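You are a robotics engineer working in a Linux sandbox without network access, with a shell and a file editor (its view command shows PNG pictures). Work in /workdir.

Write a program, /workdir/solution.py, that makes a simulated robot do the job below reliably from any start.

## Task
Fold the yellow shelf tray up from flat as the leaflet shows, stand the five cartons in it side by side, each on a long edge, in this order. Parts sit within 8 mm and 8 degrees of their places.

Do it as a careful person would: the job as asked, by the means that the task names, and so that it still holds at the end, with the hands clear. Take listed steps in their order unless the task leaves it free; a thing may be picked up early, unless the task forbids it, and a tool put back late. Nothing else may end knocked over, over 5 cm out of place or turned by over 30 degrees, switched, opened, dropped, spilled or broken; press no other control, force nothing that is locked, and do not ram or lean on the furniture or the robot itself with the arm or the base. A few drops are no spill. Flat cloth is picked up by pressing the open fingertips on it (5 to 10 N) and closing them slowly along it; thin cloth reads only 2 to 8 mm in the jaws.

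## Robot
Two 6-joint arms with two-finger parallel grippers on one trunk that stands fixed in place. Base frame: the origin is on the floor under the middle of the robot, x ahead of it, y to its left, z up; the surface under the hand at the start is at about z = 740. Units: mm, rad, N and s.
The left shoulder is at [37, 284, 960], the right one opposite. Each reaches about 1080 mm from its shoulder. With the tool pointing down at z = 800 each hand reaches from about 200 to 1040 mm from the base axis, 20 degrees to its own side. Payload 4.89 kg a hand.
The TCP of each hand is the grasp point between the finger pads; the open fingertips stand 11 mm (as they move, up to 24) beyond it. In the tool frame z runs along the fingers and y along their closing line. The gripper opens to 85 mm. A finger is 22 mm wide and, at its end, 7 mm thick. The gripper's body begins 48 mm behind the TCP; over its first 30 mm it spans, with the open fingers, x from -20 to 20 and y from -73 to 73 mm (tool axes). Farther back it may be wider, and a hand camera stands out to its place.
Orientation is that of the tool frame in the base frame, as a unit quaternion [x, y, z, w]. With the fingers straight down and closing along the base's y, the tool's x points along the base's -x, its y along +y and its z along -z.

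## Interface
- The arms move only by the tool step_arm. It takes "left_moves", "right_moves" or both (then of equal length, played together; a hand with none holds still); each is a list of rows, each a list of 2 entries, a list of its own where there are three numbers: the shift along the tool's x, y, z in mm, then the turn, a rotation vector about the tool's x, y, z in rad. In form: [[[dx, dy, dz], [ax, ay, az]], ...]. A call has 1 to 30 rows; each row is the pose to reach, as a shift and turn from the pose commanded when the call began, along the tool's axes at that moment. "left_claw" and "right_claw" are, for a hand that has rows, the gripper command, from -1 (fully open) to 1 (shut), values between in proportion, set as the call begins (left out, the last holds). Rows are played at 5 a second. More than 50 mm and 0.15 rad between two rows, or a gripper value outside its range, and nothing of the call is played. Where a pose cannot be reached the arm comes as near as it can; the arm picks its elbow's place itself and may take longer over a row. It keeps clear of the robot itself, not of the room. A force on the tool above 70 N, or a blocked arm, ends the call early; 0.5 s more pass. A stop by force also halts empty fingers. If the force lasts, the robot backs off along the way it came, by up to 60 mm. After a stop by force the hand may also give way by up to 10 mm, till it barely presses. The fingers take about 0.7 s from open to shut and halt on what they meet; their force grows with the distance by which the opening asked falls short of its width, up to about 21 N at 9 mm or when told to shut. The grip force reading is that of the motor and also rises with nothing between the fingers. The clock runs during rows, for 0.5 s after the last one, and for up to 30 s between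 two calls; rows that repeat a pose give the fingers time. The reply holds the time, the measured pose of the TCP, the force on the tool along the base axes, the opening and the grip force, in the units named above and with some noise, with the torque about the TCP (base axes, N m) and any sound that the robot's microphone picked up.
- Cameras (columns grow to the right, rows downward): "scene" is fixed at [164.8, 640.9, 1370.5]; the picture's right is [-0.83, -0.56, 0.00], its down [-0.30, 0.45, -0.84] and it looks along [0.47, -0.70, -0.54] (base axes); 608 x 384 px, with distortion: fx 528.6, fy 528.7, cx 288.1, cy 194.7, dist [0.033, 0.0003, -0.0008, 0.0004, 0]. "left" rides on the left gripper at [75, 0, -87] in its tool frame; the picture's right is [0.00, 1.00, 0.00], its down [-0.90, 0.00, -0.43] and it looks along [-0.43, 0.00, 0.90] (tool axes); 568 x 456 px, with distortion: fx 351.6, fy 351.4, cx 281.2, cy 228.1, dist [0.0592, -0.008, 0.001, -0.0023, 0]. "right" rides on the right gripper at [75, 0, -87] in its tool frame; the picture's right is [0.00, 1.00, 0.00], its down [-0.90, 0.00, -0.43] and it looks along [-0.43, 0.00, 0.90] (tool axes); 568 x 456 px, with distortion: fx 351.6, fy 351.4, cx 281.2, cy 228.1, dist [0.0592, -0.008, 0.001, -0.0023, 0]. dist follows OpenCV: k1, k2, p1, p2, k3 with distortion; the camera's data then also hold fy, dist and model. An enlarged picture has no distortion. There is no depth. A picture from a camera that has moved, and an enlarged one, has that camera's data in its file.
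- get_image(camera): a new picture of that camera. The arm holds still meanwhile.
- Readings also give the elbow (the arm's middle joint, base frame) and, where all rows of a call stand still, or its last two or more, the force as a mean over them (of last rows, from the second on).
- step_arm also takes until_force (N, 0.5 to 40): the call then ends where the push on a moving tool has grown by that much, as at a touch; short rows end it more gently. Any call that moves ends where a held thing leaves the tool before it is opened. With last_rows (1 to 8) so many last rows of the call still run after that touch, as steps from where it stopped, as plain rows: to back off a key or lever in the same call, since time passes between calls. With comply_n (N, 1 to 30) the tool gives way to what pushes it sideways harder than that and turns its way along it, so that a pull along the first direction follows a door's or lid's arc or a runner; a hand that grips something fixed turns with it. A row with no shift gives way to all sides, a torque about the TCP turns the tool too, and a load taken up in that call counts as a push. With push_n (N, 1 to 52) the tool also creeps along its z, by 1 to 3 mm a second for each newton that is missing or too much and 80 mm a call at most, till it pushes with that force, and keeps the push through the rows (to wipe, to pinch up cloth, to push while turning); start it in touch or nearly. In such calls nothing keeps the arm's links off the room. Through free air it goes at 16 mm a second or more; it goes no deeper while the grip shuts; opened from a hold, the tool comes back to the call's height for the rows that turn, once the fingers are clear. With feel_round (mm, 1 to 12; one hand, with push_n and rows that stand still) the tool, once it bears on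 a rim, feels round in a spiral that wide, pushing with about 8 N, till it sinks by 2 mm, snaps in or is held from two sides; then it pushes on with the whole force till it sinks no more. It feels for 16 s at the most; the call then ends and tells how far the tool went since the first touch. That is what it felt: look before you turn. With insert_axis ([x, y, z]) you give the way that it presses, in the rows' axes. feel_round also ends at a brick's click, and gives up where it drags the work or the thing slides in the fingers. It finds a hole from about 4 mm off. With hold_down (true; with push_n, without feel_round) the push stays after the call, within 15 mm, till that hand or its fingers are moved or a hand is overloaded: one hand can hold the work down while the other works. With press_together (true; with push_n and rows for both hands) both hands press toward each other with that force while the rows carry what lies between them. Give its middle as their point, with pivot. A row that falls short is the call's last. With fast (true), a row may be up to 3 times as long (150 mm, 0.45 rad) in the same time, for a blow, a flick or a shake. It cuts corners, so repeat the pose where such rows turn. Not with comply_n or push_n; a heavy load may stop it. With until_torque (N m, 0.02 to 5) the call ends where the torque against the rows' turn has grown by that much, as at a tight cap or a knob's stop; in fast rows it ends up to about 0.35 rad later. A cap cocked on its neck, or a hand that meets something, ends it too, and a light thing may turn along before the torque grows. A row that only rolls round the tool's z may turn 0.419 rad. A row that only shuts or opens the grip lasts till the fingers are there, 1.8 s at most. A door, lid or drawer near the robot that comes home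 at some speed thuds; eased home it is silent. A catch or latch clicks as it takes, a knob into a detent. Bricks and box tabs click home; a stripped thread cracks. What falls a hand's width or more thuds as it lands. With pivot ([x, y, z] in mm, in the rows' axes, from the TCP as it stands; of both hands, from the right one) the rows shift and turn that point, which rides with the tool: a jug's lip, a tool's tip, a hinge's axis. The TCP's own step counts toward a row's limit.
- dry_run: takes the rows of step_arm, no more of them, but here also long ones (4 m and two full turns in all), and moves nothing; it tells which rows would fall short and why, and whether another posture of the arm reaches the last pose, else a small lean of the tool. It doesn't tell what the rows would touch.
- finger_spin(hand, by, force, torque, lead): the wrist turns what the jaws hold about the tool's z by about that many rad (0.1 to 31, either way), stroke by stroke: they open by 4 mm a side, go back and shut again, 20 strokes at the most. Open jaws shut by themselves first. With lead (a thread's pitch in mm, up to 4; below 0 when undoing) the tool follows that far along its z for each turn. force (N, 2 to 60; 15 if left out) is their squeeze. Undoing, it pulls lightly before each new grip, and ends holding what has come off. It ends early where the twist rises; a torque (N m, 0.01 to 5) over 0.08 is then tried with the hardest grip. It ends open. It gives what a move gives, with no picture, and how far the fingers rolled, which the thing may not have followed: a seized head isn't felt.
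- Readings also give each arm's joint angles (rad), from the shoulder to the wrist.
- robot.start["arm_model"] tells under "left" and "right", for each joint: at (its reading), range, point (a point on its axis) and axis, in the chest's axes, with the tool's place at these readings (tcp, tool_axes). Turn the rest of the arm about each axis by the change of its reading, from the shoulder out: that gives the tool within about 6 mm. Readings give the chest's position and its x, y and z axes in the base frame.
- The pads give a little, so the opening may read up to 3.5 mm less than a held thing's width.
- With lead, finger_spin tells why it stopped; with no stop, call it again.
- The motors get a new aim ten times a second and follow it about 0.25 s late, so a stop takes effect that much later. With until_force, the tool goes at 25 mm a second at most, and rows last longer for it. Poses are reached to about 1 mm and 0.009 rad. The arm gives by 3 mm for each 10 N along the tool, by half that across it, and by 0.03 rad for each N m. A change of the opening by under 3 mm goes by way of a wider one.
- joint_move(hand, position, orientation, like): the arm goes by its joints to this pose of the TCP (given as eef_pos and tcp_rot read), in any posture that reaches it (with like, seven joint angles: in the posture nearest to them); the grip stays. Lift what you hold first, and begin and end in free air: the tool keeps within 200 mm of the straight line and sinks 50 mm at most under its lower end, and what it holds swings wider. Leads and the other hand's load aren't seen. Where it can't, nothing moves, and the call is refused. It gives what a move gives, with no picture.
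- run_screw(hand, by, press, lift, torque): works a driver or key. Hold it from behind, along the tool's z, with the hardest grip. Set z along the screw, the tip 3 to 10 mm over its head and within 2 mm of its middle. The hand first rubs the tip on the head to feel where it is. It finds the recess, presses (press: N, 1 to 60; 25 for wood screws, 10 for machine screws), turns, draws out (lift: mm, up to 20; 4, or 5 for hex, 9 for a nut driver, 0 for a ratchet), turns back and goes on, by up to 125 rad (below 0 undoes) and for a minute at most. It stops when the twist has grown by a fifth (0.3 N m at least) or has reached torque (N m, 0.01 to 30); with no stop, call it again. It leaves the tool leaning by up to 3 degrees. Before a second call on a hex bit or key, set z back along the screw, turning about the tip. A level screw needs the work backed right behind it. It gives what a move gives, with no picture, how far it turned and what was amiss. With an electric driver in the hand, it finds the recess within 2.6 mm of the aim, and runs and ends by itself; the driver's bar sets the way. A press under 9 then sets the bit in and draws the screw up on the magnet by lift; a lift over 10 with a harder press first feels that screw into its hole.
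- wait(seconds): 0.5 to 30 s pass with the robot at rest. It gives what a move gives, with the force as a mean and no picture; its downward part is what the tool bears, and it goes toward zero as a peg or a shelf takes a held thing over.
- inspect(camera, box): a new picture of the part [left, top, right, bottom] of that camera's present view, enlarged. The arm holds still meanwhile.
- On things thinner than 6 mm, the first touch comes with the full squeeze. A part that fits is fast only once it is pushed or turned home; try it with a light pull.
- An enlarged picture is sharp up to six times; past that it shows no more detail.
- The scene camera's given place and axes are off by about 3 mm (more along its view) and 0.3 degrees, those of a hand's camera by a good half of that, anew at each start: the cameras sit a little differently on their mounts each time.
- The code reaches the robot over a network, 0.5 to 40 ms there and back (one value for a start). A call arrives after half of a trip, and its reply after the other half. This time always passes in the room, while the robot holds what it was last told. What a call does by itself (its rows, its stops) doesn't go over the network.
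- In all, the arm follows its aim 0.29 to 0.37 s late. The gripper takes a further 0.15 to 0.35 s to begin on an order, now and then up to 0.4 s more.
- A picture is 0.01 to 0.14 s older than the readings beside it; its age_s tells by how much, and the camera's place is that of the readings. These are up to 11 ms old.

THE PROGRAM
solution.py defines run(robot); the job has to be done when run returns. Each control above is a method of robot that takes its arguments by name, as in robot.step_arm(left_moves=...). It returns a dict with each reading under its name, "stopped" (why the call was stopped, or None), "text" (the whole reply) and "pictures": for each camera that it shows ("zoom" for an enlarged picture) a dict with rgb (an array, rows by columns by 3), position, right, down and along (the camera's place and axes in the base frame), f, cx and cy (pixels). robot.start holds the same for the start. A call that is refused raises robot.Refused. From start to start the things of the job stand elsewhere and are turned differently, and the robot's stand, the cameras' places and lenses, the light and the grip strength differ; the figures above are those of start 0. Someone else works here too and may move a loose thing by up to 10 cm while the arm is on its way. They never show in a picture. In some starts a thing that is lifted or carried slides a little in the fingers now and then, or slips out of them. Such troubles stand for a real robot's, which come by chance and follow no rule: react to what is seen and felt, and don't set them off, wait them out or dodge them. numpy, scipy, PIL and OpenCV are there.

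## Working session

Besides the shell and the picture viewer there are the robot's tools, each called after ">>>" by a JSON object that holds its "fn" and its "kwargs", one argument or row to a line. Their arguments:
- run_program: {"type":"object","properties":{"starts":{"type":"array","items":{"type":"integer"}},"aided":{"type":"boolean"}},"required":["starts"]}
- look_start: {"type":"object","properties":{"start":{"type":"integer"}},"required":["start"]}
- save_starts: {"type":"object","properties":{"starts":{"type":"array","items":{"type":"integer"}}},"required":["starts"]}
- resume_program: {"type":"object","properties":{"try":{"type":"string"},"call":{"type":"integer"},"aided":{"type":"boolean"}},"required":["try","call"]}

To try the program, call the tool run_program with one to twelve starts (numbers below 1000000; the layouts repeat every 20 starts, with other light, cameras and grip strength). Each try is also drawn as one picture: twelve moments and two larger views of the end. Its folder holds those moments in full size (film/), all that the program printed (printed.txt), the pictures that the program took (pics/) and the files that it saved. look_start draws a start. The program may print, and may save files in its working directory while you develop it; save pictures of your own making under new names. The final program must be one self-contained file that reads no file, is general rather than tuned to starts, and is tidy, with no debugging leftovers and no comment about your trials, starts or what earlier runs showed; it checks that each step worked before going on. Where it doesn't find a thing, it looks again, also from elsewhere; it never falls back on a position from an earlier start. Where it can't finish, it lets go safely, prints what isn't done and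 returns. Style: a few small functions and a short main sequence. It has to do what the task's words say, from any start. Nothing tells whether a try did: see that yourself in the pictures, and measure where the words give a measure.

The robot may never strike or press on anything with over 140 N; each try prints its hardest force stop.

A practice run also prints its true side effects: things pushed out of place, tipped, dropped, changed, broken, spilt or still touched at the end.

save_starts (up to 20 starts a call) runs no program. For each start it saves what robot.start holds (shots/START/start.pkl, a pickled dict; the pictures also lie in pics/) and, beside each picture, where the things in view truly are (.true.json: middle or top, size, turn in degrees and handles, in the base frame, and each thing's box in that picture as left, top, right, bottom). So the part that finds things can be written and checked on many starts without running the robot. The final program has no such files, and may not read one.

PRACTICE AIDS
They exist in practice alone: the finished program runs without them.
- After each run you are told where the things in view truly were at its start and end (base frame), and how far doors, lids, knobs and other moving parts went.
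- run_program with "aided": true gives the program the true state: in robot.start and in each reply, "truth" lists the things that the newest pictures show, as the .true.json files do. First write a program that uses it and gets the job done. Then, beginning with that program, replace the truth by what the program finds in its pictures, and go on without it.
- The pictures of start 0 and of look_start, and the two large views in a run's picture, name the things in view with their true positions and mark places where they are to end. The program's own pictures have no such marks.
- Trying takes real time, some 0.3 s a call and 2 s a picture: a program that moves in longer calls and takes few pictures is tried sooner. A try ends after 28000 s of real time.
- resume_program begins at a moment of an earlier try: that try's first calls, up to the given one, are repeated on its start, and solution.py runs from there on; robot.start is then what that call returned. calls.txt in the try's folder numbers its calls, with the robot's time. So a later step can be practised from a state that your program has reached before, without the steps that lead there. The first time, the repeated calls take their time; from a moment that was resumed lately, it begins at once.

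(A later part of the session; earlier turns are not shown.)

```bash
cd /workdir; cat src/b_see.py
```

```text
# ---------------------------------------------------------------- seeing

class View:
    """A hand camera's picture, undistorted, doubled in size and sorted into colours."""

    def __init__(self, picture, tool, jaws):
        lens = np.array([[picture["f"], 0, picture["cx"]], [0, picture.get("fy", picture["f"]), picture["cy"]], [0, 0, 1]])
        large = np.array([[2, 0, 0.5], [0, 2, 0.5], [0, 0, 1]]) @ lens
        size = 2 * picture["rgb"].shape[1], 2 * picture["rgb"].shape[0]
        maps = cv2.initUndistortRectifyMap(lens, np.array(picture.get("dist", [0.0] * 5)), None, large, size, cv2.CV_32F)
        rgb = cv2.remap(np.float32(picture["rgb"]), *maps, cv2.INTER_LINEAR, borderMode=cv2.BORDER_REPLICATE)
        self.rgb, self.tool, self.eye = cv2.GaussianBlur(rgb, (0, 0), 1.2), tool, np.array(picture["position"])
        self.matrix = large @ np.array([picture["right"], picture["down"], picture["along"]])
        tip = self.project(apply(tool, [(14, s * max(jaws / 2 - 4, 0), finger_reach(jaws)) for s in SIGNS]))
        self.free = cv2.remap(np.ones(picture["rgb"].shape[:2], np.float32), *maps, cv2.INTER_NEAREST)
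        self.free[[0, -1]] = self.free[:, [0, -1]] = 0
        self.free[int(tip[0, 1]):, :int(tip[1, 0]) + 1] = self.free[int(tip[0, 1]):, int(tip[0, 0]):] = 0
        red, green, blue = np.moveaxis(self.rgb, 2, 0)
        self.warm = np.clip(((red - blue) / (red + blue + 30) - 0.12) / 0.3, 0, 1)
        self.grey = np.percentile(green[(self.warm < 0.1) & (self.free > 0)], 60)
        self.dark = np.clip((0.75 - green / self.grey) / 0.2, 0, 1) * (1 - self.warm)
        self.layers = np.dstack([self.warm, self.dark, green / self.grey, self.free]) * self.free[..., None]

    def project(self, points):
        rays = (points - self.eye) @ self.matrix.T
        return np.clip(rays[..., :2] / np.maximum(rays[..., 2:], 1), -8000, 8000)

    def draw(self, pose, faces):
        mask = np.zeros(self.free.shape, np.uint8)
        for face in faces:
            cv2.fillPoly(mask, [np.int32(self.project(apply(pose, face)) * 16 + 0.5)], 1, shift=4)
        return mask

    def sample(self, image, points):
        return cv2.remap(image, self.project(points).astype(np.float32), None, cv2.INTER_LINEAR,
                         borderMode=cv2.BORDER_REPLICATE)


def total(evidence, mask):
    return cv2.mean(evidence, mask)[0] * cv2.countNonZero(mask)


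def climb(score, start, scales, sizes=(8, 4, 2, 1, 0.5, 0.25)):
    """Pattern search for the values that score highest."""
    best = np.array(start, float)
    record, steps = score(best), np.vstack([np.diag(scales), -np.diag(scales)])
    for size in sizes:
        before = None
        while before != record:
            before = record
            for step in steps * size:
                value = score(best + step)
                if value > record:
                    best, record = best + step, value
    return best


def plan_grid(height, cell=2.5):
    x, y = np.meshgrid(np.arange(200, 1100, cell), np.arange(-700, 700, cell), indexing="ij")
    return np.dstack([x, y, np.full_like(x, TABLE + height)])


def patches(mask, grid, least):
    """The places (x, y) in each large patch of a mask on the grid, the largest first."""
    mask = cv2.morphologyEx(np.uint8(mask), cv2.MORPH_CLOSE, np.ones((3, 3)))
    _, labels, stats, _ = cv2.connectedComponentsWithStats(cv2.morphologyEx(mask, cv2.MORPH_OPEN, np.ones((5, 5))))
    cell = grid[1, 0, 0] - grid[0, 0, 0]
    return [grid[labels == i][:, :2] for i in np.argsort(-stats[:, 4]) if i and stats[i, 4] * cell ** 2 > least]


class Tray:
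    """Where the tray is and how far each of its panels is bent."""

    def __init__(self):
        self.place = None
        self.walls = {side: 0.0 for side in SIGNS}
        self.ears = {(end, side): 0.0 for end in SIGNS for side in SIGNS}
        self.ends = {end: [0.0, 0.0] for end in SIGNS}  # the outer wall, and the inner one against it
        self.locked = {end: False for end in SIGNS}
        self.tabs = {end: 0 for end in SIGNS}  # how many have clicked home
        self.cartons = 0

    @property
    def pose(self):
        return on_table(*self.place)

    def slot(self, number):
        """The pose of the carton with this number, counted from the far wall."""
        return self.pose @ shift(0, (THICK + 0.2) * (number + 0.5) - INSIDE, FLOOR + TALL)

    def wall_points(self, side, points, angle):
        """Points (u, distance from the crease, distance inward) of a long wall in the tray's frame."""
        return apply(shift(0, 55, 0.8) @ turn("x", angle), points) * (1, side, 1)

    def ear_points(self, end, side, outline, angle):
        points = [((105.4 + out * cos(angle)) * end, up, out * sin(angle)) for out, up in outline]
        return self.wall_points(side, points, self.walls[side])

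    def faces(self):
        faces = [[(107.7 * end, 55 * side, FLOOR) for end, side in ((1, 1), (1, -1), (-1, -1), (-1, 1))]]
        for side, angle in self.walls.items():
            faces.append(self.wall_points(side, [(106, 0, 0), (106, 51.5, 0), (-106, 51.5, 0), (-106, 0, 0)], angle))
        for (end, side), angle in self.ears.items():
            outline = [(0, 2), (47.1, 2), (51.1, 6), (51.1, 34), (26.6, 48.3), (0, 50.3)]
            faces.append(self.ear_points(end, side, outline, angle))
        for end, (outer, inner) in self.ends.items():
            u, z = 107.7, 0.8
            for length, angle, root, tip in ((52, outer, 55.7, 55.7), (4.9, outer + inner / 2, 55.7, 55.7),
                                             (50, outer + inner, 52.5, 49.7)):
                u2, z2 = u + length * cos(angle), z + length * sin(angle)
                faces.append([(u * end, root, z), (u2 * end, tip, z2), (u2 * end, -tip, z2), (u * end, -root, z)])
                u, z = u2, z2
        return faces

    def outline(self):
        """Points (u, v, z, 0) along the edges of all panels."""
        points = np.vstack([np.linspace(a, b, int(norm(np.subtract(a, b)) / 25) + 1, endpoint=False)
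                            for face in self.faces()[1:] for a, b in zip(face, np.roll(face, 1, axis=0))])
        return np.c_[points, np.zeros(len(points))]


def box_faces(margin):
    """A carton's top and sides; its frame is in the middle of its top, with x toward the band."""
    ring = [(a * (LONG / 2 + margin), b * (THICK / 2 + margin)) for a, b in ((-1, -1), (-1, 1), (1, 1), (1, -1))]
    sides = [[(*a, 0), (*b, 0), (*b, -TALL), (*a, -TALL)] for a, b in zip(ring, ring[1:] + ring[:1])]
    return [[(*corner, 0) for corner in ring]] + sides


def tray_evidence(view, tray):
    """For each pixel, how much it speaks for (or against) belonging to the tray."""
    evidence = (2 * view.warm - 1 + 0.7 * view.dark) * view.free
    for slot in range(tray.cartons):
        evidence *= 1 - view.draw(tray.slot(slot), box_faces(3))
    return evidence


def fit_place(view, evidence, tray):
    faces = tray.faces()
    return climb(lambda place: total(evidence, view.draw(on_table(*place), faces)), tray.place, (1, 1, 0.4))


def fit_panels(view, evidence, tray):
    """Fit the tray's place together with the angles of its long walls and of its loose end flaps."""
    loose = [end for end in SIGNS if not tray.locked[end]]

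    def score(values):
        tray.place, tray.walls = values[:3], dict(zip(SIGNS, np.clip(values[3:5], 0, 100)))
        tray.ends.update(zip(loose, np.clip(values[5:].reshape(-1, 2), 0, (90, 180))))
        return total(evidence, view.draw(tray.pose, tray.faces()))

    values = np.array([*tray.place, *tray.walls.values(), *np.ravel([tray.ends[end] for end in loose])])
    score(climb(score, values, [1, 1, 0.4] + [3] * (len(values) - 3)))


def fit_rims(view, evidence, tray):
    """Measure the near wall and the ears by their dashed cut edges; an ear that sticks out, by its outline."""
    red = view.rgb[..., 0]
    lines = view.free * (1 - red / (cv2.morphologyEx(red, cv2.MORPH_CLOSE, np.ones((9, 9))) + 1))

    def by_edge(angles, edge):
        darkness = view.sample(lines, apply(tray.pose, [edge(angle) for angle in angles]))
        dashes = np.sqrt(np.abs(darkness[:, 3:] - darkness[:, :-3]))
        return angles[np.argmax(dashes.mean(axis=1) ** 2 * darkness.mean(axis=1) ** 0.5)]

    def outline(ear, angle):
        tray.ears[ear] = angle
        return total(evidence, view.draw(tray.pose, tray.faces()))

    for side in (side for side in SIGNS if tray.walls[side] > 60):
        rim = [(u, 51.5, 0) for u in range(-95, 96)]
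        if side == 1:
            tray.walls[side] = by_edge(np.arange(60, 105, 0.5), lambda angle: tray.wall_points(side, rim, angle))
        rim = [(out, np.interp(out, (0, 26.6, 51.1), (50.3, 48.3, 34))) for out in range(5, 50)]
        for ear in ((end, side) for end in SIGNS if tray.ends[end][0] < 45):
            cover, tray.ears[ear] = max((outline(ear, angle), angle) for angle in range(-60, 31, 3))
            angle = tray.ears[ear]
            if cover < outline(ear, 90) + 300:
                angle = by_edge(np.arange(-10, 106), lambda angle: tray.ear_points(*ear, rim, angle))
            tray.ears[ear] = angle


def misfit(view, tray):
    """The share of the tray's expected picture in which the table shows instead."""
    mask = cv2.erode(view.draw(tray.pose, tray.faces()), np.ones((7, 7))) & np.uint8(view.free)
    return cv2.mean(1 - view.warm - view.dark, mask)[0] if cv2.countNonZero(mask) > 5000 else 1.0


def find_leaflet(views):
    """The leaflet's foot, as the line x = a + b y behind which nothing may go."""
    grid = plan_grid(0)
    white = np.max([view.sample(view.free * view.rgb.min(axis=2) / view.grey, grid) for view in views], axis=0) > 1.2
    found = patches(white & (grid[..., 0] > 550), grid, 6000)
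    if not found:
        return None
    x, y = np.vstack(found).T
    lines = [(np.percentile(x - slope * y, 0.2), slope) for slope in np.arange(-0.4, 0.4, 0.01)]
    return max(lines, key=lambda line: np.sum(np.abs(x - line[1] * y - line[0] - 4) < 6))


def spot_tray(views, leaflet):
    grid = plan_grid(FLOOR)
    warm = np.max([view.sample(view.free * view.warm, grid) for view in views], axis=0) > 0.5
    found = patches(warm & (grid[..., 0] < leaflet[0] + leaflet[1] * grid[..., 1] + 5), grid, 15000)
    if found:
        (x, y), (a, b), angle = cv2.minAreaRect(np.float32(found[0]))
        return np.array([x, y, (angle + 90 * (a < b)) % 180])


def survey(arms, tray):
    """Look over the table from high up, from one place after another till the tray is found."""
    views = []
    for x in (490, 620, 390):
        for end in SIGNS:
            arms.hover(end, on_table(x, 220 * end, 180), 450)
        views = [arms.view(end) for end in SIGNS if not arms.holding[end]] + views
        leaflet = find_leaflet(views)
        tray.place = spot_tray(views, leaflet) if leaflet else None
        if tray.place is not None:
            return leaflet
    raise Trouble("the tray and its leaflet were not found")


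def find_tray(arms, tray):
    """Measure the tray from straight above."""
    for _ in range(5):
        end, expected = (1 if tray.place[1] > 0 else -1), tray.place
        end = -end if arms.holding[end] else end
        arms.park(-end)
        arms.hover(end, tray.pose, 260, facing=90)
        view = arms.view(end)
        evidence = tray_evidence(view, tray)
        tray.place = fit_place(view, evidence, tray)
        if misfit(view, tray) > 0.5:
            survey(arms, tray)
        elif np.all(np.abs(tray.place - expected) < (20, 20, 8)):
            fit_panels(view, evidence, tray)
            fit_rims(view, evidence, tray)
            if misfit(view, tray) < 0.05:
                return view
            survey(arms, tray)
    raise Trouble("the tray does not look as it should")


def check_tray(view, tray):
    """Make sure that the tray has not been moved since it was measured."""
    evidence, faces = tray_evidence(view, tray), tray.faces()
    place = fit_place(view, evidence, tray)
    before, after = view.draw(tray.pose, faces), view.draw(on_table(*place), faces)
    gain = (total(evidence, after) - total(evidence, before)) / (cv2.countNonZero(before) + 50000)
    if gain > 0.12 and np.any(np.abs(place - tray.place) > (10, 10, 5)):
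        raise Trouble("the tray is not where it was")


def carton_match(view, poses, gap):
    """How well the top of a carton at each pose fits the picture; gap is the slack at its edges."""
    def look(xs, ys):
        points = np.array([(x, y, 0, 1) for x in xs for y in ys])
        return np.moveaxis(view.sample(view.layers, (points @ np.swapaxes(poses, 1, 2))[..., :3]), 2, 0)

    along, across, line = np.linspace(-96, 96, 65), np.linspace(-8, 8, 5), LONG / 2 - BAND
    _, dark, _, seen = look(along[along < line - 3], across)
    match = dark.sum(axis=1) / np.maximum(seen.sum(axis=1), 80)
    band, rest = look([line + gap], across), look([line - gap], across)
    match *= (band[0] * np.clip(band[2] - rest[2], 0, 1)).mean(axis=1) ** 0.5
    for side in SIGNS:
        inner, outer = look(along, [side * (THICK / 2 - gap)]), look(along, [side * (THICK / 2 + gap)])
        seen = inner[3] * outer[3] > 0.99
        match *= np.sum(seen * np.abs(inner[2] - outer[2]) ** 0.5, axis=1) / np.maximum(seen.sum(axis=1), 15)
    return match


def refine_carton(view, pose, gaps):
    """Fit the place of an upright carton; gives its pose and how well that matches."""
    moved = lambda x, y, yaw: (pose @ shift(x, y) @ turn("z", yaw))[None]
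    values = np.zeros(3)
    for gap in gaps:
        values = climb(lambda v: carton_match(view, moved(*v), gap)[0], values, (gap, gap, gap / 2), (2, 1, 0.5, 0.2))
    return moved(*values)[0], carton_match(view, moved(*values), gaps[0])[0]


def cartons_in(view, home):
    """The poses of the cartons that stand in a comb near home."""
    grid = plan_grid(COMB_TOP)
    near = norm(grid[..., :2] - home[:2, 3], axis=2) < 330
    warm, dark = np.moveaxis(view.sample(view.layers, grid)[..., :2], 2, 0)
    bands = grid[near & (cv2.erode(warm, np.ones((3, 3))) > 0.5) & (cv2.dilate(dark, np.ones((13, 13))) > 0.5)]
    poses = []
    for yaw in range(126, 236, 2) if len(bands) else ():
        spine = np.outer(np.linspace(-180, -14, 9), (cos(yaw), sin(yaw), 0))
        _, dark, _, seen = view.sample(view.layers, bands[:30000, None] + spine).sum(axis=1).T
        poses += [shift(*band) @ turn("z", yaw) @ shift((BAND - LONG) / 2) for band in bands[:30000][dark > np.maximum(0.7 * seen, 3)]]
    poses, found = np.reshape(poses, (-1, 4, 4)), []
    match = np.concatenate([carton_match(view, poses[i:i + 5000], 2.5) for i in range(0, len(poses), 5000)] + [[]])
    while len(poses) and match.max() > MATCH / 2:
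        pose, quality = refine_carton(view, poses[match.argmax()], (2.5, 1.2))
        if quality > MATCH:
            found.append(pose)
        offsets = apply(inv(poses[match.argmax()]), poses[:, :3, 3])
        apart = (np.abs(offsets[:, 1]) > 38) | (np.abs(offsets[:, 0]) > LONG)
        poses, match = poses[apart], match[apart]
    return found


def find_cartons(arms, tray):
    """The cartons that still stand in each hand's comb, sought from one place after another."""
    found, homes = {end: [] for end in SIGNS}, dict(arms.home)
    for ahead, aside in ((0, 0), (-120, 0), (130, 0), (0, 130)):
        for end in SIGNS:
            arms.hover(end, shift(ahead, aside * end) @ homes[end], 370)
            seen = [pose for pose in cartons_in(arms.view(end), homes[end]) if norm(pose[:2, 3] - tray.place[:2]) > 100]
            if seen and len(seen) >= len(found[end]):
                found[end], arms.home[end] = seen, on_table(*np.mean(seen, axis=0)[:2, 3], 180)
        if len(found[1]) + len(found[-1]) + tray.cartons >= 5:
            break
    return found
```

```bash
cd /workdir; cat src/c_plan.py src/d_fold.py
```

```text
# ---------------------------------------------------------------- finding room

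def hand_balls(jaws, *stations):
    """Balls (u, v, z, radius) that cover a hand at each of these poses."""
    finger = [(jaws / 2 + 3, finger_reach(jaws) - 10, 12), (jaws / 2 + 12, -18, 18), (43 + jaws / 7, -62, 20)]
    hand = np.array([(0, s * y, h, r) for s in SIGNS for y, h, r in finger]
                    + [(0, 0, -110, 42), (0, 0, -170, 42), (0, 0, -240, 50), (-40, 0, -101, 19), (80, 0, -99, 20)])
    return np.vstack([np.c_[apply(station, hand[:, :3]), hand[:, 3]] for station in stations])


def wall_room(side):
    return np.vstack([hand_balls(0, *[tips(70 * end, 124 * side, 0) for end in SIGNS]),
                      hand_balls(85, *[tips(56 * end, -28 * side, 0, 90, 85) for end in SIGNS])])


def ear_room(end):
    return np.vstack([hand_balls(35, tips(-62 * end, 0, 0, toward(-end), 35)),
                      hand_balls(0, *[behind_ear(end, side, a) for side in SIGNS for a in (-70, -5, 45)])])


def end_room(end):
    return np.vstack([hand_balls(35, tips(-62 * end, 0, 0, toward(-end), 35)),
                      hand_balls(0, tips(232 * end, 0, 0, toward(-end))),
                      hand_balls(40, tips(135 * end, 0, 47, 90, 40, 35 * end))])


def clearance(balls, places, cartons, leaflet):
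    """For each place (x, y, yaw) of the tray, how far its balls stay from cartons, combs and leaflet."""
    u, v, z, radius = balls.T
    x0, y0, yaw = np.atleast_2d(places).T[:, :, None]
    x, y = x0 + cos(yaw) * u - sin(yaw) * v, y0 + sin(yaw) * u + cos(yaw) * v
    gap = (leaflet[0] + leaflet[1] * y - x + 0.3 * z) / 1.08
    for carton in cartons:
        along, across = (np.abs((x - carton[0, 3]) * carton[0, i] + (y - carton[1, 3]) * carton[1, i]) for i in (0, 1))
        for length, width, top in ((LONG / 2, THICK / 2, COMB_TOP), (75, 28, 30)):
            beyond = [np.maximum(d, 0) ** 2 for d in (along - length, across - width, z - top)]
            gap = np.minimum(gap, np.sqrt(beyond[0] + beyond[1] + beyond[2]))
    return (gap - radius).min(axis=1)


def best_place(tray, balls, cartons, leaflet, nearest_x):
    """The place to work in: roomy, square to the robot, on the table and with a free way to it."""
    here, outline = tray.place, tray.outline()
    places = np.array([(here[0] + dx, here[1] + dy, 90 + yaw) for dx in range(-120, 121, 10)
                       for dy in range(-160, 161, 10) for yaw in range(-24, 25, 6)])
    front = (places[:, :1] + cos(places[:, 2:]) * outline[:, 0] - sin(places[:, 2:]) * outline[:, 1]).min(axis=1)
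    places = places[front >= nearest_x]
    room = np.minimum(clearance(balls, places, cartons, leaflet), clearance(outline, places, cartons, leaflet) + 10)
    stretch = np.hypot(places[:, 0] - 60, np.abs(places[:, 1]) + 420)  # from the farther shoulder
    merit = (np.minimum(room, 40) - 0.04 * norm(places[:, :2] - here[:2], axis=1)
             - 0.2 * np.abs(places[:, 2] - 90) - 0.5 * np.maximum(stretch - 810, 0))
    lifted = outline + [0, 0, LIFT - 12, 0]
    needed = min(8, clearance(lifted, here, cartons, leaflet)[0] - 1)
    for place in places[np.argsort(-merit)]:
        if clearance(lifted, np.linspace(here, place, 15), cartons, leaflet).min() >= needed:
            return place
    raise Trouble("there is no free place for the tray")


def carry_tray(arms, tray, place):
    """Move the tray by a long wall that stands."""
    side = 1 if tray.walls[1] > 70 else -1
    end = 1 if tray.place[1] > 0 else -1
    grip = tips(0, 56 * side, 20, toward(end))
    arms.park(-end)
    take_station(arms, tray, end, grip, jaws=40)
    arms.grip(end, 0.5, 6, "tray's wall")
    way = [on_table(*step) @ shift(z=LIFT) @ grip for step in np.linspace(tray.place, place, 5)]
    tray.place = place
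    arms.move(end, way + [tray.pose @ grip], step=20)
    arms.stay(end, jaws=40)


def make_room(arms, tray, balls, leaflet, nearest_x):
    """Move the tray if the hands would come too near anything at their next work."""
    cartons = sum(find_cartons(arms, tray).values(), [])
    room = clearance(balls, tray.place, cartons, leaflet)[0]
    if room < 22 or abs(tray.place[2] - 90) > 28:
        place = best_place(tray, balls, cartons, leaflet, nearest_x)
        if clearance(balls, place, cartons, leaflet)[0] > room + 4 or abs(tray.place[2] - 90) > 28:
            carry_tray(arms, tray, place)
            find_tray(arms, tray)
    if clearance(balls, tray.place, cartons, leaflet)[0] < 3:
        raise Trouble("the hands have no room beside the tray")


# ---------------------------------------------------------------- folding

def take_station(arms, tray, end, station, jaws):
    """Bring a hand down to a pose in the tray's frame, once it sees that the tray is still there."""
    goal = tray.pose @ station
    arms.travel(end, shift(z=70) @ goal, jaws)
    check_tray(arms.view(end), tray)
    arms.move(end, [goal], step=20)


def touch_down(arms, end, depth=14):
    if arms.nudge(end, (0, 0, -depth), step=2.5, until_force=2.5):
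        raise Trouble(f"the {HAND[end]} hand felt nothing under it")


def hold_floor(arms, tray, end, u, v, facing, jaws):
    """Press the tray's floor to the table with two fingertips, and keep pressing."""
    take_station(arms, tray, end, tips(u, v, 8, facing, jaws), jaws)
    touch_down(arms, end)
    arms.stay(end, 5, push_n=35, hold_down=True)


def lift_edge(arms, end, outward, force, first, last):
    """Press the shut fingers on a panel's edge and follow its arc, so that friction raises it."""
    push = dict(push_n=force, insert_axis=(-outward @ arms.aim[end][:3, :3]).round(3).tolist())
    arms.stay(end, 6, **push)
    arc = [51.5 * (outward * cos(angle + 3) + (0, 0, sin(angle))) for angle in np.linspace(first, last, 10)]
    arms.move(end, [shift(*point - arc[0]) @ arms.aim[end] for point in arc[1:]], **push)


def peel(arms, tray, end, edge, outward, facing, force, angle):
    """Raise a flat panel till it stays a little open, then take it up again from lower down."""
    edge, outward = np.array([*edge, 0.0]), np.array([*outward, 0.0])
    take_station(arms, tray, end, tips(*(edge + 17 * outward + (0, 0, 8)), facing), jaws=0)
    touch_down(arms, end)
    ground, outward = arms.aim[end], tray.pose[:3, :3] @ outward
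    arms.nudge(end, -6.5 * outward)
    lift_edge(arms, end, outward, force, 0, angle)
    arms.robot.wait(seconds=3)
    arms.back_off(end, 30 * outward - (0, 0, 8))
    arms.move(end, [shift(z=2) @ ground, shift(*(0, 0, 2) - 6.5 * outward) @ ground], step=15)
    lift_edge(arms, end, outward, 0.7 * force, 12, 48)


def crease(arms, end, path, way_back):
    """Bend a panel well past square and hold it there, so that it springs back to square."""
    arms.move(end, path, step=7)
    arms.robot.wait(seconds=10)
    arms.move(end, path[::-1][:way_back], step=10)
    arms.nudge(end, (0, 0, 50))


def fold_wall(arms, tray, side, bend):
    end = side if tray.place[2] <= 90 else -side  # the pairing that keeps the arms apart
    arms.park(end)
    hold_floor(arms, tray, -end, -56 * end, -28 * side, 90, 85)
    at = lambda v, z, u=70: tips(u * end, (v + 11) * side, z)
    if tray.walls[side] < 45:
        peel(arms, tray, end, (25 * end, 106.5 * side), (0, side), 90, 13, 36)
        rise = [at(74, 38, 25), at(65, 38, 25), at(65, 38)]
    else:
        take_station(arms, tray, end, at(96, 24), jaws=0)
        rise = [at(87, 33), at(74, 38), at(65, 38)]
    arms.move(end, [tray.pose @ pose for pose in rise], step=7)
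    crease(arms, end, [tray.pose @ at(55 + 39 * cos(a), 39 * sin(a)) for a in np.linspace(76, bend, 7)], 7)
    arms.back_off(-end)
    tray.walls[side] = 90
    tray.ears[1, side] = tray.ears[-1, side] = -21


def behind_ear(end, side, angle):
    """Tool pose on an ear's arc. It leans back so that only the fingertips push: higher up the ear jams."""
    radius, lean = np.interp(angle, (45, 90), (41, 35.5)), np.interp(angle, (-45, -5), (0, 15))
    back = np.degrees(np.arctan2(cos(angle + 20) * side, sin(angle + 20) * end))
    return (shift((105.4 + radius * cos(angle)) * end, (55 - radius * sin(angle)) * side, 9)
            @ turn("z", back) @ turn("y", lean) @ turn("z", -back) @ tips(0, 0, 0))


def fold_ears(arms, tray, end, bends):
    """Turn the ears in, then nudge both long walls square again."""
    arms.park(end)
    hold_floor(arms, tray, -end, -62 * end, 0, toward(-end), 35)
    for side, bend in bends.items():
        start = 10 if tray.ears[end, side] > 60 else -70
        take_station(arms, tray, end, behind_ear(end, side, start), jaws=0)
        crease(arms, end, [tray.pose @ behind_ear(end, side, a) for a in np.linspace(start, bend, 12)], 6)
        tray.ears[end, side] = 90
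    for side in SIGNS:
        arms.travel(end, tray.pose @ tips(75 * end, 84 * side, 28))
        arms.move(end, [tray.pose @ tips(75 * end, 64 * side, 28)], step=2, until_force=3)
        arms.move(end, [tray.pose @ tips(75 * end, 76 * side, z) for z in (28, 70)])
        tray.walls[side] = 90
    arms.back_off(-end)


def raise_end(arms, tray, end):
    """Push the end wall up with the shut fingers, its inner wall leaning over the tray."""
    at = lambda u, z, facing=toward(-end): tips((u + 11) * end, 0, z, facing)
    if tray.ends[end][0] < 25:
        peel(arms, tray, end, (214.5 * end, 0), (end, 0), toward(-end), 6, 55)
    else:
        take_station(arms, tray, end, at(215, 15), jaws=0)
    path = [at(185, 28), at(161, 30), at(152, 42), at(141, 51), at(127, 58), at(112, 62), at(110, 62, 90)]
    arms.move(end, [tray.pose @ pose for pose in path], step=7)
    arms.aim[end] = arms.measured(end)


def straddle(tray, end, u, z, jaws, lean=0):
    """Tool pose with the jaws across the end wall and the tip of the outer pad at (u, z)."""
    return tray.pose @ tips((u - jaws / 2 * cos(lean)) * end, 0, z + jaws / 2 * sin(lean), 90, jaws, lean * end)


def roll_inner_wall(arms, tray, end):
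    """One finger stands the outer wall up while the other turns the inner wall down."""
    swing = [straddle(tray, end, 113 + 46.5 * cos(a), 62 - 46.5 * sin(a), 40, a) for a in range(0, 36, 7)]
    upright = [straddle(tray, end, 110, 37, 40, a) for a in range(35, -1, -7)]
    arms.move(end, swing[:1], jaws=40, step=8)
    arms.move(end, swing[1:] + upright + [straddle(tray, end, 110, 24, 40)], step=7)


def lock_end(arms, tray, end):
    """Pinch the double wall shut and press on its top till both tabs click into their slots."""
    for jaws, z in ((30, 22), (21, 14), (13, 12), (6, 12)):
        arms.move(end, [straddle(tray, end, 109.2, z, jaws)] * 2, jaws=jaws if jaws > 6 else 0, step=4)
    arms.stay(end, 8, push_n=20)
    arms.stay(end, 3, jaws=22)
    arms.back_off(end, (0, 0, 60))
    arms.move(end, [tray.pose @ tips(102 * end, 0, RIM + 7)], jaws=0, step=8)
    touch_down(arms, end)
    arms.stay(end, 6, push_n=12)
    arms.back_off(end)


def fold_end(arms, tray, end):
    clicks = arms.clicks
    arms.park(end)
    hold_floor(arms, tray, -end, -62 * end, 0, toward(-end), 35)
    if tray.ends[end][0] < 80:
        raise_end(arms, tray, end)
        roll_inner_wall(arms, tray, end)
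    else:
        take_station(arms, tray, end, inv(tray.pose) @ straddle(tray, end, 112, 24, 40), jaws=40)
    lock_end(arms, tray, end)
    tray.tabs[end] += arms.clicks - clicks
    tray.ends[end] = [90, 180]
    arms.back_off(-end)
```

```bash
cd /workdir; cat src/e_load.py src/f_main.py; cat dev/aid.py dev/ld.py; cat dev/x1.py
```

```text
# ---------------------------------------------------------------- loading

GRIP = tips(10, 0, -GRIP_DEPTH, 0, THICK)  # the tool in the carton's frame; the camera just sees the band


class Held:
    """A carton in the hand, whose print shows how it has slid since it was gripped."""

    def __init__(self, view):
        self.gripped = self.pose = inv(view.tool) @ refine_carton(view, view.tool @ inv(GRIP), (1, 0.4))[0]
        self.prints = {blur: self.top_print(view, self.pose, blur) for blur in (4, 1)}

    @staticmethod
    def top_print(view, pose, blur):
        x, y = np.meshgrid(np.arange(-35, 92, 0.5), np.arange(-8, 8.1, 0.5))
        patch = np.log(view.sample(view.rgb, apply(view.tool @ pose, np.dstack([x, y, 0 * x])))[..., 0] + 10)
        patch = np.tanh(8 * (cv2.GaussianBlur(patch, (0, 0), blur) - cv2.GaussianBlur(patch, (0, 0), 4 + 2 * blur)))
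        return patch / norm(patch)

    def update(self, view):
        """Find the carton's pose in the tool's frame anew."""
        slid = lambda v: self.gripped @ shift(40 + v[0], 0, v[1]) @ turn("y", v[2]) @ shift(-40)
        unlike = lambda v, blur: -np.sum(self.top_print(view, slid(v), blur) * self.prints[blur])
        values = min(itertools.product(range(-15, 16, 3), range(-18, 10, 3), range(-15, 16, 3)), key=lambda v: unlike(v, 4))
        for blur in self.prints:
            simplex = values + blur * np.eye(4, 3)
            values = minimize(unlike, values, (blur,), "Nelder-Mead", options=dict(initial_simplex=simplex, xatol=0.02)).x
        if unlike(values, 1) > -0.5:
            raise Trouble("the carton hangs askew in the hand")
        self.pose = slid(values)


def pick_carton(arms, end, carton):
    arms.travel(end, shift(z=GRIP_DEPTH + 20) @ carton @ GRIP, jaws=42)
    carton, match = refine_carton(arms.view(end), carton, (2.5, 1, 0.5))
    if match < MATCH:
        raise Trouble("the carton is not where it was")
    arms.move(end, [shift(z=GRIP_DEPTH + 6) @ carton @ GRIP])
    if not arms.move(end, [carton @ GRIP], step=5, until_force=5):
        raise Trouble("a finger met the carton's top")
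    arms.grip(end, THICK - 4, THICK + 3, "carton")
    arms.carton = Held(arms.view(end))
    arms.nudge(end, (0, 0, 35), step=12)


def sight(arms, tray, end):
    """Hold the carton beside the tray, and measure both in one picture."""
    for _ in range(4):
        expected = tray.place
        lookout = tray.pose @ shift(30 * end, 125, CLEAR + TALL) @ turn("z", toward(end))
        arms.travel(end, lookout @ inv(arms.carton.pose))
        view = arms.view(end)
        arms.carton.update(view)
        view.free *= 1 - view.draw(view.tool @ arms.carton.pose, box_faces(1.5))
        tray.place = fit_place(view, tray_evidence(view, tray), tray)
        if misfit(view, tray) > 0.08:
            raise Trouble("the tray is not where it was")
        if np.all(np.abs(tray.place - expected) < (10, 10, 4)):
            return
    raise Trouble("the tray does not stay in place")


def stand_carton(arms, tray, end):
    """Lower the carton beside the others, slide it up to them and let it settle."""
    sight(arms, tray, end)
    held, last = arms.carton.pose, tray.cartons == 4
    at = lambda aside, rise: tray.slot(tray.cartons) @ shift(0, aside, rise) @ turn("z", toward(end)) @ inv(held)
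    rise = finger_reach(THICK) - held[2, 3] + 3 if tray.cartons else 2  # the fingers stay above the others
    arms.move(end, [at(6, CLEAR), at(6, RIM + 6)], step=20)
    if last:
        arms.move(end, [at(-1, RIM + 6), at(0, RIM + 6)], step=2)
    arms.move(end, [at(0 if last else 6, rise)], step=5, until_force=5)
    arms.carton.update(arms.view(end))
    feet = apply(arms.measured(end) @ arms.carton.pose, [(s * LONG / 2, 0, -TALL) for s in SIGNS])
    if feet[:, 2].max() > TABLE + FLOOR + rise + 8:
        raise Trouble("the carton did not go down into the tray")
    if not last:
        arms.move(end, [at(-2.5, rise)], step=2)
    arms.stay(end, 5, jaws=THICK + 4)
    arms.nudge(end, (0, 0, 50), step=15)
    tray.cartons += 1
    arms.view(end)


# ---------------------------------------------------------------- the job

def bend_for(bends, panel, angle, first, most):
    """How far to bend a panel: a little more each time that it sprang back too far."""
    bends[panel] = min(most, bends[panel] + (92 - angle) / 0.6) if panel in bends and angle > 60 else first
    return bends[panel]


def next_fold(arms, tray, leaflet, nearest_x, bends):
    """Make the next fold that is missing."""
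    walls = [side for side in SIGNS if tray.walls[side] < 86 and max(tray.ears[end, side] for end in SIGNS) < 30]
    ears = [(end, side) for (end, side), angle in tray.ears.items()
            if (angle < 85 or (end, side) not in bends) and tray.ends[end][0] < 45]
    if walls:
        if max(tray.walls.values()) < 70:
            cartons = sum(find_cartons(arms, tray).values(), [])
            walls.sort(key=lambda side: -clearance(wall_room(side), tray.place, cartons, leaflet)[0])
        else:
            make_room(arms, tray, np.vstack([wall_room(walls[0]), ear_room(1), ear_room(-1)]), leaflet, nearest_x)
        fold_wall(arms, tray, walls[0], bend_for(bends, walls[0], tray.walls[walls[0]], 156, 166))
    elif ears:
        end = ears[0][0]
        make_room(arms, tray, ear_room(end), leaflet, nearest_x)
        fold_ears(arms, tray, end, {ear[1]: bend_for(bends, ear, tray.ears[ear], 134, 150) for ear in ears if ear[0] == end})
    else:
        end = 1 if not tray.locked[1] else -1
        make_room(arms, tray, end_room(end), leaflet, nearest_x)
        fold_end(arms, tray, end)


def next_carton(arms, tray):
    """Bring the next carton into the tray."""
    if not any(arms.holding.values()):
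        found = find_cartons(arms, tray)
        end = 1 if found[1] else -1
        if not found[end]:
            raise Trouble("no carton stands in a comb")
        pick_carton(arms, end, min(found[end], key=lambda carton: norm(carton[:2, 3] - tray.place[:2])))
    end = 1 if arms.holding[1] else -1
    arms.park(-end)
    stand_carton(arms, tray, end)


def withdraw(arms):
    """Raise both hands, the higher one first."""
    for end in sorted(SIGNS, key=lambda end: -arms.aim[end][2, 3]):
        if not arms.holding[end] and 1 < arms.opening(end) < 30:
            arms.stay(end, jaws=arms.opening(end) + 8, slack=40)
        arms.back_off(end)
        arms.park(end)


def run(robot):
    arms, tray, bends = Arms(robot), Tray(), {}
    leaflet = survey(arms, tray)
    find_tray(arms, tray)
    cartons = sum(find_cartons(arms, tray).values(), [])
    nearest_x = min([apply(tray.pose, tray.outline()[:, :3])[:, 0].min()] + [c[0, 3] - 90 for c in cartons]) - 10
    troubles = 0
    for _ in range(30):
        try:
            if not all(tray.locked.values()):
                next_fold(arms, tray, leaflet, nearest_x, bends)
                find_tray(arms, tray)
                for end in SIGNS:
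                    if tray.tabs[end] >= 2 and tray.ends[end][0] > 82:
                        tray.locked[end], tray.ends[end] = True, [90, 180]
            elif tray.cartons < 5:
                next_carton(arms, tray)
            else:
                break
        except Trouble as trouble:
            print(trouble)
            troubles += 1
            withdraw(arms)
            find_tray(arms, tray)
            if troubles > 3:
                break
    find_tray(arms, tray)
    withdraw(arms)


# ================= development wrapper (not part of the final program)
import pickle, sys, copy
np.set_printoptions(suppress=True, precision=1)
LOG=[]; TR={}; STATE={}; OUT=open('dev.txt','w',buffering=1)
_print=print
def print(*a,file=None):
    _print(*a,file=OUT)
    if file is None: _print(*a)
_view=Arms.view
def _v(self,end):
    v=_view(self,end); v.truth=self.reply.get('truth'); p=dict(self.reply['pictures'][HAND[end]]); p['rgb']=cv2.imencode('.png',p['rgb'])[1]
    f=sys._getframe(1); label=f.f_code.co_name; g=f; tray=None
    while g and tray is None: tray=g.f_locals.get('tray'); g=g.f_back
    LOG.append(dict(label=label,up=f.f_back.f_code.co_name,end=end,pic=p,tool=self.measured(end),jaws=self.opening(end),truth=v.truth,tray=copy.deepcopy(tray.__dict__) if tray else None,clock=self.reply['clock']))
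    return v
Arms.view=_v
def tparts(T): return {''.join(w[0] for w in t['name'].replace('yellow shelf tray','').split()) or 'b':t for t in T or [] if 'shelf' in t['name']}
def tplace(T):
    P=tparts(T)
    if 'b' not in P: return None
    b=P['b']; yaw=b['yaw']%180
    if 'low' in P and 'row' in P:
        d=np.subtract(P['low']['centre'],P['row']['centre']); yaw=(yaw+np.clip((np.degrees(np.arctan2(d[1],d[0]))%180)-yaw,-.5,.5))
    return np.array([*b['centre'][:2],yaw])
def tangles(T): return ' '.join(f"{k}={t['now']:.0f}" for k,t in sorted(tparts(T).items()) if abs(t.get('now',0))>3)
def tcartons(T): return [t for t in T or [] if t['name']=='sealed battery carton']
_find_tray=find_tray
def find_tray(arms,tray):
    v=_find_tray(arms,tray); t=tplace(v.truth)
    print(f"{arms.reply['clock']:.0f} tray",tray.place,'err',tray.place-t if t is not None else '','walls',np.array(list(tray.walls.values())),'ends',np.ravel(list(tray.ends.values())).round(),'ears',[int(x) for x in tray.ears.values()],'clicks',arms.clicks,'|',tangles(v.truth),file=OUT)
    return v
TRACE=open('trace.txt','w',buffering=1)
_move=Arms.move
def _m(self,end,waypoints,jaws=None,step=40,slack=15,**o):
    global WORST
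    P=subdivide(self.aim[end],waypoints,step); M=self.robot.start.get('arm_model',ARM_MODEL); q=self.reply[HAND[end]+'_joint angles']; O=self.measured(-end)
    oh=hand_spheres(O[:3,3],O[:3,:3],self.opening(-end)); oa=arm_spheres(M[HAND[-end]],self.reply[HAND[-end]+'_joint angles']); g=a=999
    for T in P[::-2][::-1]:
        q,_=arm_ik(M[HAND[end]],T[:3,3],T[:3,:3],q); h=hand_spheres(T[:3,3],T[:3,:3],max(self.opening(end),jaws or 0)); m=arm_spheres(M[HAND[end]],q)
        g=min(g,gap(h,oh)); a=min(a,gap(np.vstack([h,m]),oa),gap(m,oh))
    f=sys._getframe(1); names=[]
    while f and len(names)<4: names.append(f.f_code.co_name); f=f.f_back
    if min(g,a)<12: print('CLOSE hand/arm',round(g),round(a),names,file=OUT)
    if g<0: raise RuntimeError('hands would meet')
    r=_move(self,end,waypoints,jaws,step,slack,**o)
    TRACE.write(f"{self.reply['clock']:.0f} {HAND[end]} {'/'.join(n for n in names if n not in ('stay','nudge','_m'))} p={np.round(self.measured(end)[:3,3]-[0,0,740],1)} f={self.reply[HAND[end]+'_wrist_force']} w={self.opening(end)} c={self.clicks}\n")
    for l in self.reply['text'].split('\n'):
        if not l.startswith(('left_','right_','chest','clock','left joints','right joints','stopped in','stops so','heard: click')): print('NOTE',l[:200],names[:2])
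    if self.reply['stopped'] and 'touch_down' not in names: print('STOP',self.reply['stopped'][:90],names[:2],file=OUT)
    return r
Arms.move=_m
_run=run
def run(robot):
    try: _run(robot)
    finally: pickle.dump(LOG,open('log.pkl','wb'))

_upd=Held.update
def _u(self,view):
    _upd(self,view); d=inv(self.gripped)@self.pose; txt=''; T=view.tool@self.pose
    if view.truth and tcartons(view.truth):
        c=apply(T,[0,0,-TALL/2]); t=min(tcartons(view.truth),key=lambda t:norm(t['centre']-c)); txt=f"true-est {(t['centre']-c)@T[:3,:3]} tilt {t['tilt']} vs {np.degrees(np.arccos(T[2,2])):.1f}"
    print('  held',(GRIP@self.gripped)[:2,3],'slid',d[:3,3],'pitch',round(np.degrees(np.arcsin(d[0,2])),1),round(float(np.sum(self.top_print(view,self.pose,1)*self.prints[1])),2),txt,file=OUT)
Held.update=_u
_sight=sight
def sight(arms,tray,end):
    p=tray.place; h=_sight(arms,tray,end); t=tplace(LOG[-1]['truth'])
    print(f"{arms.reply['clock']:.0f} sight",tray.cartons,'moved',tray.place-p,'err',tray.place-t if t is not None else '',file=OUT)
    return h
import sys,pickle,numpy as np,cv2,time,glob
sys.path.insert(0,'/workdir/dev')
from prog import *
np.set_printoptions(suppress=True,precision=1,linewidth=160)
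def load(run):
    p=glob.glob(f'/workdir/runs/{run:03d}_*')[0]
    return pickle.load(open(p+'/log.pkl','rb'))
def rgb(e): return cv2.imdecode(e['pic']['rgb'],1)
def mkview(e):
    p=dict(e['pic']); p['rgb']=rgb(e); return View(p,e['tool'],e['jaws'])
def mktray(e):
    t=Tray(); t.__dict__.update(pickle.loads(pickle.dumps(e['tray']))); return t
def tparts(T): return {''.join(w[0] for w in t['name'].replace('yellow shelf tray','').split()) or 'b':t for t in T or [] if 'shelf' in t['name']}
def tcartons(T): return [t for t in T or [] if t['name']=='sealed battery carton']
def sheet(ims,cols=3,w=500,name='/workdir/dev/o.png'):
    ims=[cv2.resize(np.uint8(np.clip(i,0,255)),(w,int(w*i.shape[0]/i.shape[1])),interpolation=cv2.INTER_AREA) for i in ims]
    ims=[i if i.ndim==3 else np.dstack([i]*3) for i in ims]
    h=max(i.shape[0] for i in ims); ims=[np.pad(i,((0,h-i.shape[0]),(0,0),(0,0))) for i in ims]
    while len(ims)%cols: ims.append(ims[0]*0)
    cv2.imwrite(name,cv2.vconcat([cv2.hconcat(ims[i:i+cols]) for i in range(0,len(ims),cols)])[...,::-1])

def tt(arms,end,label,tray):
    v=arms.view(end); p=apply(inv(tray.pose),arms.measured(end)[:3,3]); o=apply(inv(tray.pose),arms.measured(-end)[:3,3]); P=tparts(v.truth)
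    print(label,p,arms.reply[HAND[end]+'_wrist_force'],'hold',o,arms.reply[HAND[-end]+'_wrist_force'],P['b']['centre'][:2] if 'b' in P else '',tangles(v.truth))
def _run(robot):
    arms,tray=Arms(robot),Tray(); tray.place=np.array([707.5,-25,88.4]); tray.walls={1:90,-1:90}; tray.ears={k:-21 for k in tray.ears}
    end=1; arms.home={1:on_table(786,292,180),-1:on_table(647,-337,180)}
    arms.park(end); hold_floor(arms, tray, -end, -62 * end, 0, toward(-end), 35)
    for side in (1,-1):
        at = lambda a, radius=35.5: (shift((105.4 + radius * cos(a)) * end, (55 - radius * sin(a)) * side, 12) @ turn("x", np.interp(a, (45, 105), (0, 15)) * side) @ tips(0, 0, 0))
        take_station(arms, tray, end, at(-60, 42), jaws=0); tt(arms,end,'st',tray)
        for a in (-25,0,25,50,75,100,115,130):
            arms.move(end,[tray.pose@at(a)],step=7); tt(arms,end,a,tray)
        robot.wait(seconds=10); tt(arms,end,'dw',tray)
        arms.move(end,[tray.pose@at(a) for a in (108,86,64,42)],step=10); arms.nudge(end,(0,0,50)); tt(arms,end,'up',tray)
    arms.back_off(-end); find_tray(arms,tray)
```

View /workdir/start0/pics/000_scene.png

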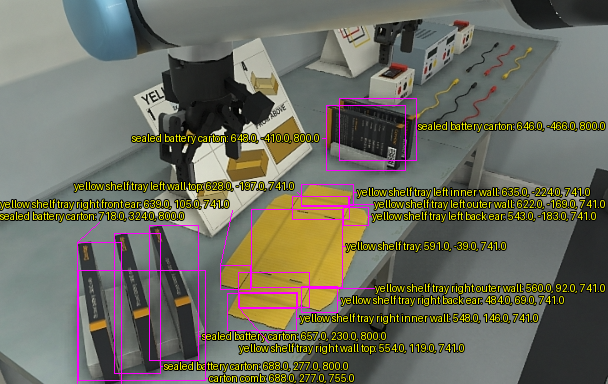

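```bash
cd /workdir; cut -c1-260 runs/028_start20/dev.txt | head -14; awk '$1>=360 && $1<=470' runs/028_start20/trace.txt | cut -c1-170; ls runs/028_start20 runs/028_start20/film
```

```text
10 tray [590.8 -40.2 103.1] err [-0.2 -2.2 -0.2] walls [3.  4.5] ends [0. 6. 0. 7.] ears [0, 0, 0, 0] clicks 0 | 
CLOSE hand/arm 9 46 ['fold_wall', 'next_fold', 'run', 'run']
79 tray [593.5 -40.7 103.3] err [-0.5 -1.7 -0.1] walls [90.   4.5] ends [0. 6. 0. 7.] ears [-18, 0, -18, 0] clicks 0 | bw=90 lbe=-18 rbe=-18
102 tray [554.  -41.4  89.6] err [ 0.  -1.4 -0.2] walls [91.   4.5] ends [0. 5. 0. 7.] ears [-18, 0, -18, 0] clicks 0 | bw=90 lbe=-18 rbe=-18
165 tray [555.5 -42.2  89.2] err [ 0.5 -1.2 -0.2] walls [90.5 90.8] ends [0. 5. 0. 7.] ears [-18, -27, -18, -24] clicks 0 | bw=90 fw=92 lbe=-18 lfe=-26 rbe=-18 rfe=-26
STOP stopped in row 10 (left hand): the force on the tool changed by as much as was asked; the  ['fold_ears', 'next_fold']
STOP stopped in row 10 (left hand): the force on the tool changed by as much as was asked; the  ['fold_ears', 'next_fold']
256 tray [556.5 -41.2  89.5] err [-0.5 -1.2  0. ] walls [91.5 90. ] ends [0. 5. 0. 7.] ears [89, 93, -18, -24] clicks 0 | bw=91 fw=92 lbe=-18 lfe=-26 rbe=91 rfe=93
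STOP stopped in row 10 (right hand): the force on the tool changed by as much as was asked; the ['fold_ears', 'next_fold']
349 tray [558.  -42.4  89.2] err [ 0.  -1.4  0.1] walls [92. 90.] ends [0. 4. 1. 5.] ears [89, 91, 89, 87] clicks 0 | bw=91 fw=92 lbe=92 lfe=90 rbe=91 rfe=93
374 tray [536.8 -52.9  90.1] err [-0.2 -0.9  0.1] walls [91. 90.] ends [0. 6. 0. 8.] ears [88, 93, 89, 88] clicks 0 | bw=90 fw=92 lbe=92 lfe=90 rbe=91 rfe=93
455 tray [537.3 -33.4  89.6] err [-0.7 17.6 -0.6] walls [91.5 88.5] ends [ 70. 111.  25.   0.] ears [88, 93, 87, 18] clicks 0 | bw=90 fw=92 lbe=92 lfe=90 rbe=91 rfe=94 riw=77 row=44 rwt=28
STOP stopped in row 10 (right hand): the force on the tool changed by as much as was asked; the ['fold_ears', 'next_fold']
525 tray [538.8 -42.4  89.5] err [-0.2  9.6 -0.5] walls [92.5 89.2] ends [ 57. 104.  14.   1.] ears [88, 93, 71, 30] clicks 0 | bw=91 fw=92 lbe=92 lfe=96 rbe=91 rfe=93 riw=77 row=44 rwt=28
361 right travel/take_station/carry_tray/make_room p=[502.  -41.1 113.9] f=[-0.2, -0.2, 0.0] w=40.2 c=0
363 right take_station/carry_tray/make_room/next_fold p=[501.8 -41.2  43.9] f=[0.1, -0.2, -0.5] w=40.2 c=0
365 right grip/carry_tray/make_room p=[501.7 -41.4  43.7] f=[0.5, -0.4, -0.1] w=2.0 c=0
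367 right carry_tray/make_room/next_fold/run p=[482.  -52.6  43.5] f=[-0.3, -0.3, 1.7] w=2.0 c=0
370 right carry_tray/make_room/next_fold p=[482.  -52.6  43.6] f=[-0.4, -0.2, 0.6] w=39.9 c=0
371 right travel/hover/find_tray/find_tray p=[482.2 -52.  157.9] f=[-0.3, 0.2, -0.7] w=39.9 c=0
374 right travel/hover/find_tray/find_tray p=[516.1 -52.6 269.9] f=[0.9, 0.5, -0.7] w=85.4 c=0
379 right travel/take_station/hold_floor/fold_end p=[ 537.2 -115.7  101.2] f=[-0.1, 0.1, 0.6] w=35.8 c=0
381 right take_station/hold_floor/fold_end/next_fold p=[ 537.3 -115.5   30.5] f=[0.8, 0.5, 0.4] w=35.8 c=0
383 right touch_down/hold_floor/fold_end p=[ 537.2 -115.6   25.2] f=[-0.4, 0.2, 0.3] w=35.8 c=0
384 right hold_floor/fold_end/next_fold p=[ 538.1 -115.8   24.2] f=[-4.0, -3.7, 33.7] w=37.5 c=0
388 left travel/take_station/peel/raise_end p=[537.1 177.7 103.6] f=[0.7, 0.4, 0.4] w=0.1 c=0
390 left take_station/peel/raise_end/fold_end p=[537.  178.3  32.9] f=[-0.1, 0.3, 0.4] w=0.1 c=0
392 left touch_down/peel/raise_end p=[537.  178.3  23.8] f=[-0.5, -0.4, 2.9] w=0.1 c=0
393 left peel/raise_end/fold_end p=[537.2 174.1  24.1] f=[-1.4, 6.4, 0.9] w=0.1 c=0
395 left lift_edge/peel/raise_end p=[537.2 174.   24.1] f=[-0.5, 5.8, 0.6] w=0.1 c=0
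397 left lift_edge/peel/raise_end/fold_end p=[537.2 159.3  66.2] f=[0.0, -0.6, 0.6] w=0.1 c=0
402 left back_off/peel/raise_end/fold_end p=[536.5 189.1  58.2] f=[-0.8, 0.0, -0.4] w=0.1 c=0
403 left peel/raise_end/fold_end/next_fold p=[537.4 174.5  25.5] f=[-0.6, 7.2, 0.1] w=0.1 c=0
405 left lift_edge/peel/raise_end p=[537.5 174.5  25.9] f=[-0.6, 4.3, -0.1] w=0.1 c=0
408 left lift_edge/peel/raise_end/fold_end p=[537.5 165.   53.8] f=[-0.1, 2.9, 0.7] w=0.1 c=0
416 left raise_end/fold_end/next_fold/run p=[536.5  67.2  85.3] f=[-0.7, 0.4, -0.5] w=0.1 c=0
418 left roll_inner_wall/fold_end/next_fold/run p=[537.   86.7  84.9] f=[-0.2, 1.0, 1.2] w=40.0 c=0
422 left roll_inner_wall/fold_end/next_fold/run p=[536.2  37.1  47. ] f=[0.2, 0.2, 1.2] w=40.0 c=0
424 left lock_end/fold_end/next_fold/run p=[536.5  41.8  45.8] f=[-0.6, 1.4, -0.9] w=30.8 c=0
426 left lock_end/fold_end/next_fold/run p=[536.6  46.6  38.8] f=[-2.9, 3.7, 1.1] w=21.1 c=0
428 left lock_end/fold_end/next_fold/run p=[536.9  50.5  38.1] f=[0.2, 0.4, 2.6] w=13.5 c=0
430 left lock_end/fold_end/next_fold/run p=[537.   54.1  37.6] f=[-0.1, 4.0, 3.1] w=6.0 c=0
432 left lock_end/fold_end/next_fold p=[537.1  54.1  37.5] f=[-4.8, 7.3, 20.2] w=6.0 c=0
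434 left lock_end/fold_end/next_fold p=[537.5  54.1  37.5] f=[-0.4, -0.9, 0.1] w=22.7 c=0
436 left back_off/lock_end/fold_end/next_fold p=[537.   53.8  88.8] f=[-0.5, 0.3, -1.1] w=21.6 c=0
437 left lock_end/fold_end/next_fold/run p=[536.1  50.   86.5] f=[0.3, 3.2, 4.1] w=8.7 c=0
438 left touch_down/lock_end/fold_end p=[536.4  51.   86. ] f=[-1.3, 2.7, 3.1] w=7.6 c=0
440 left lock_end/fold_end/next_fold p=[536.7  49.   78.6] f=[-3.2, 1.6, 4.2] w=0.0 c=0
442 left back_off/lock_end/fold_end/next_fold p=[536.6  48.8 127.9] f=[0.2, -0.2, -0.5] w=0.0 c=0
444 right back_off/fold_end/next_fold/run p=[ 537.4 -114.9   74.1] f=[-0.3, 0.6, 0.2] w=35.0 c=0
446 left travel/hover/park/find_tray p=[536.8  48.8 157.7] f=[-0.3, -0.1, -0.4] w=0.0 c=0
449 left travel/hover/park/find_tray p=[663.2 272.2 381.7] f=[0.1, -0.1, 0.6] w=85.6 c=0
450 right travel/hover/find_tray/find_tray p=[ 537.6 -114.7  158.4] f=[-0.2, -0.9, 0.5] w=35.0 c=0
454 right travel/hover/find_tray/find_tray p=[514.6 -53.8 271. ] f=[-0.2, 0.3, 0.2] w=85.2 c=0
455 right travel/hover/find_tray/find_tray p=[515.8 -23.3 270.5] f=[0.0, -0.6, -0.5] w=85.2 c=0
463 right travel/hover/find_cartons/make_room p=[ 623.5 -440.3  380.8] f=[0.7, 1.3, -1.0] w=85.2 c=0
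464 right travel/hover/park/fold_ears p=[ 625.3 -439.6  381. ] f=[0.4, -0.3, -0.9] w=85.2 c=0
468 left travel/take_station/hold_floor/fold_ears p=[537.3  27.8 101.6] f=[0.6, -0.5, 0.1] w=34.7 c=0
470 left take_station/hold_floor/fold_ears/next_fold p=[537.5  27.7  30.6] f=[0.2, 0.0, 0.3] w=34.7 c=0
runs/028_start20:
calls.txt
dev.txt
film
film.png
log.pkl
pics
printed.txt
solution.py
trace.txt

runs/028_start20/film:
00_0s.png
01_50s.png
02_106s.png
03_230s.png
04_379s.png
05_580s.png
06_806s.png
07_1002s.png
08_1241s.png
09_1728s.png
10_2130s.png
11_2550s.png
```

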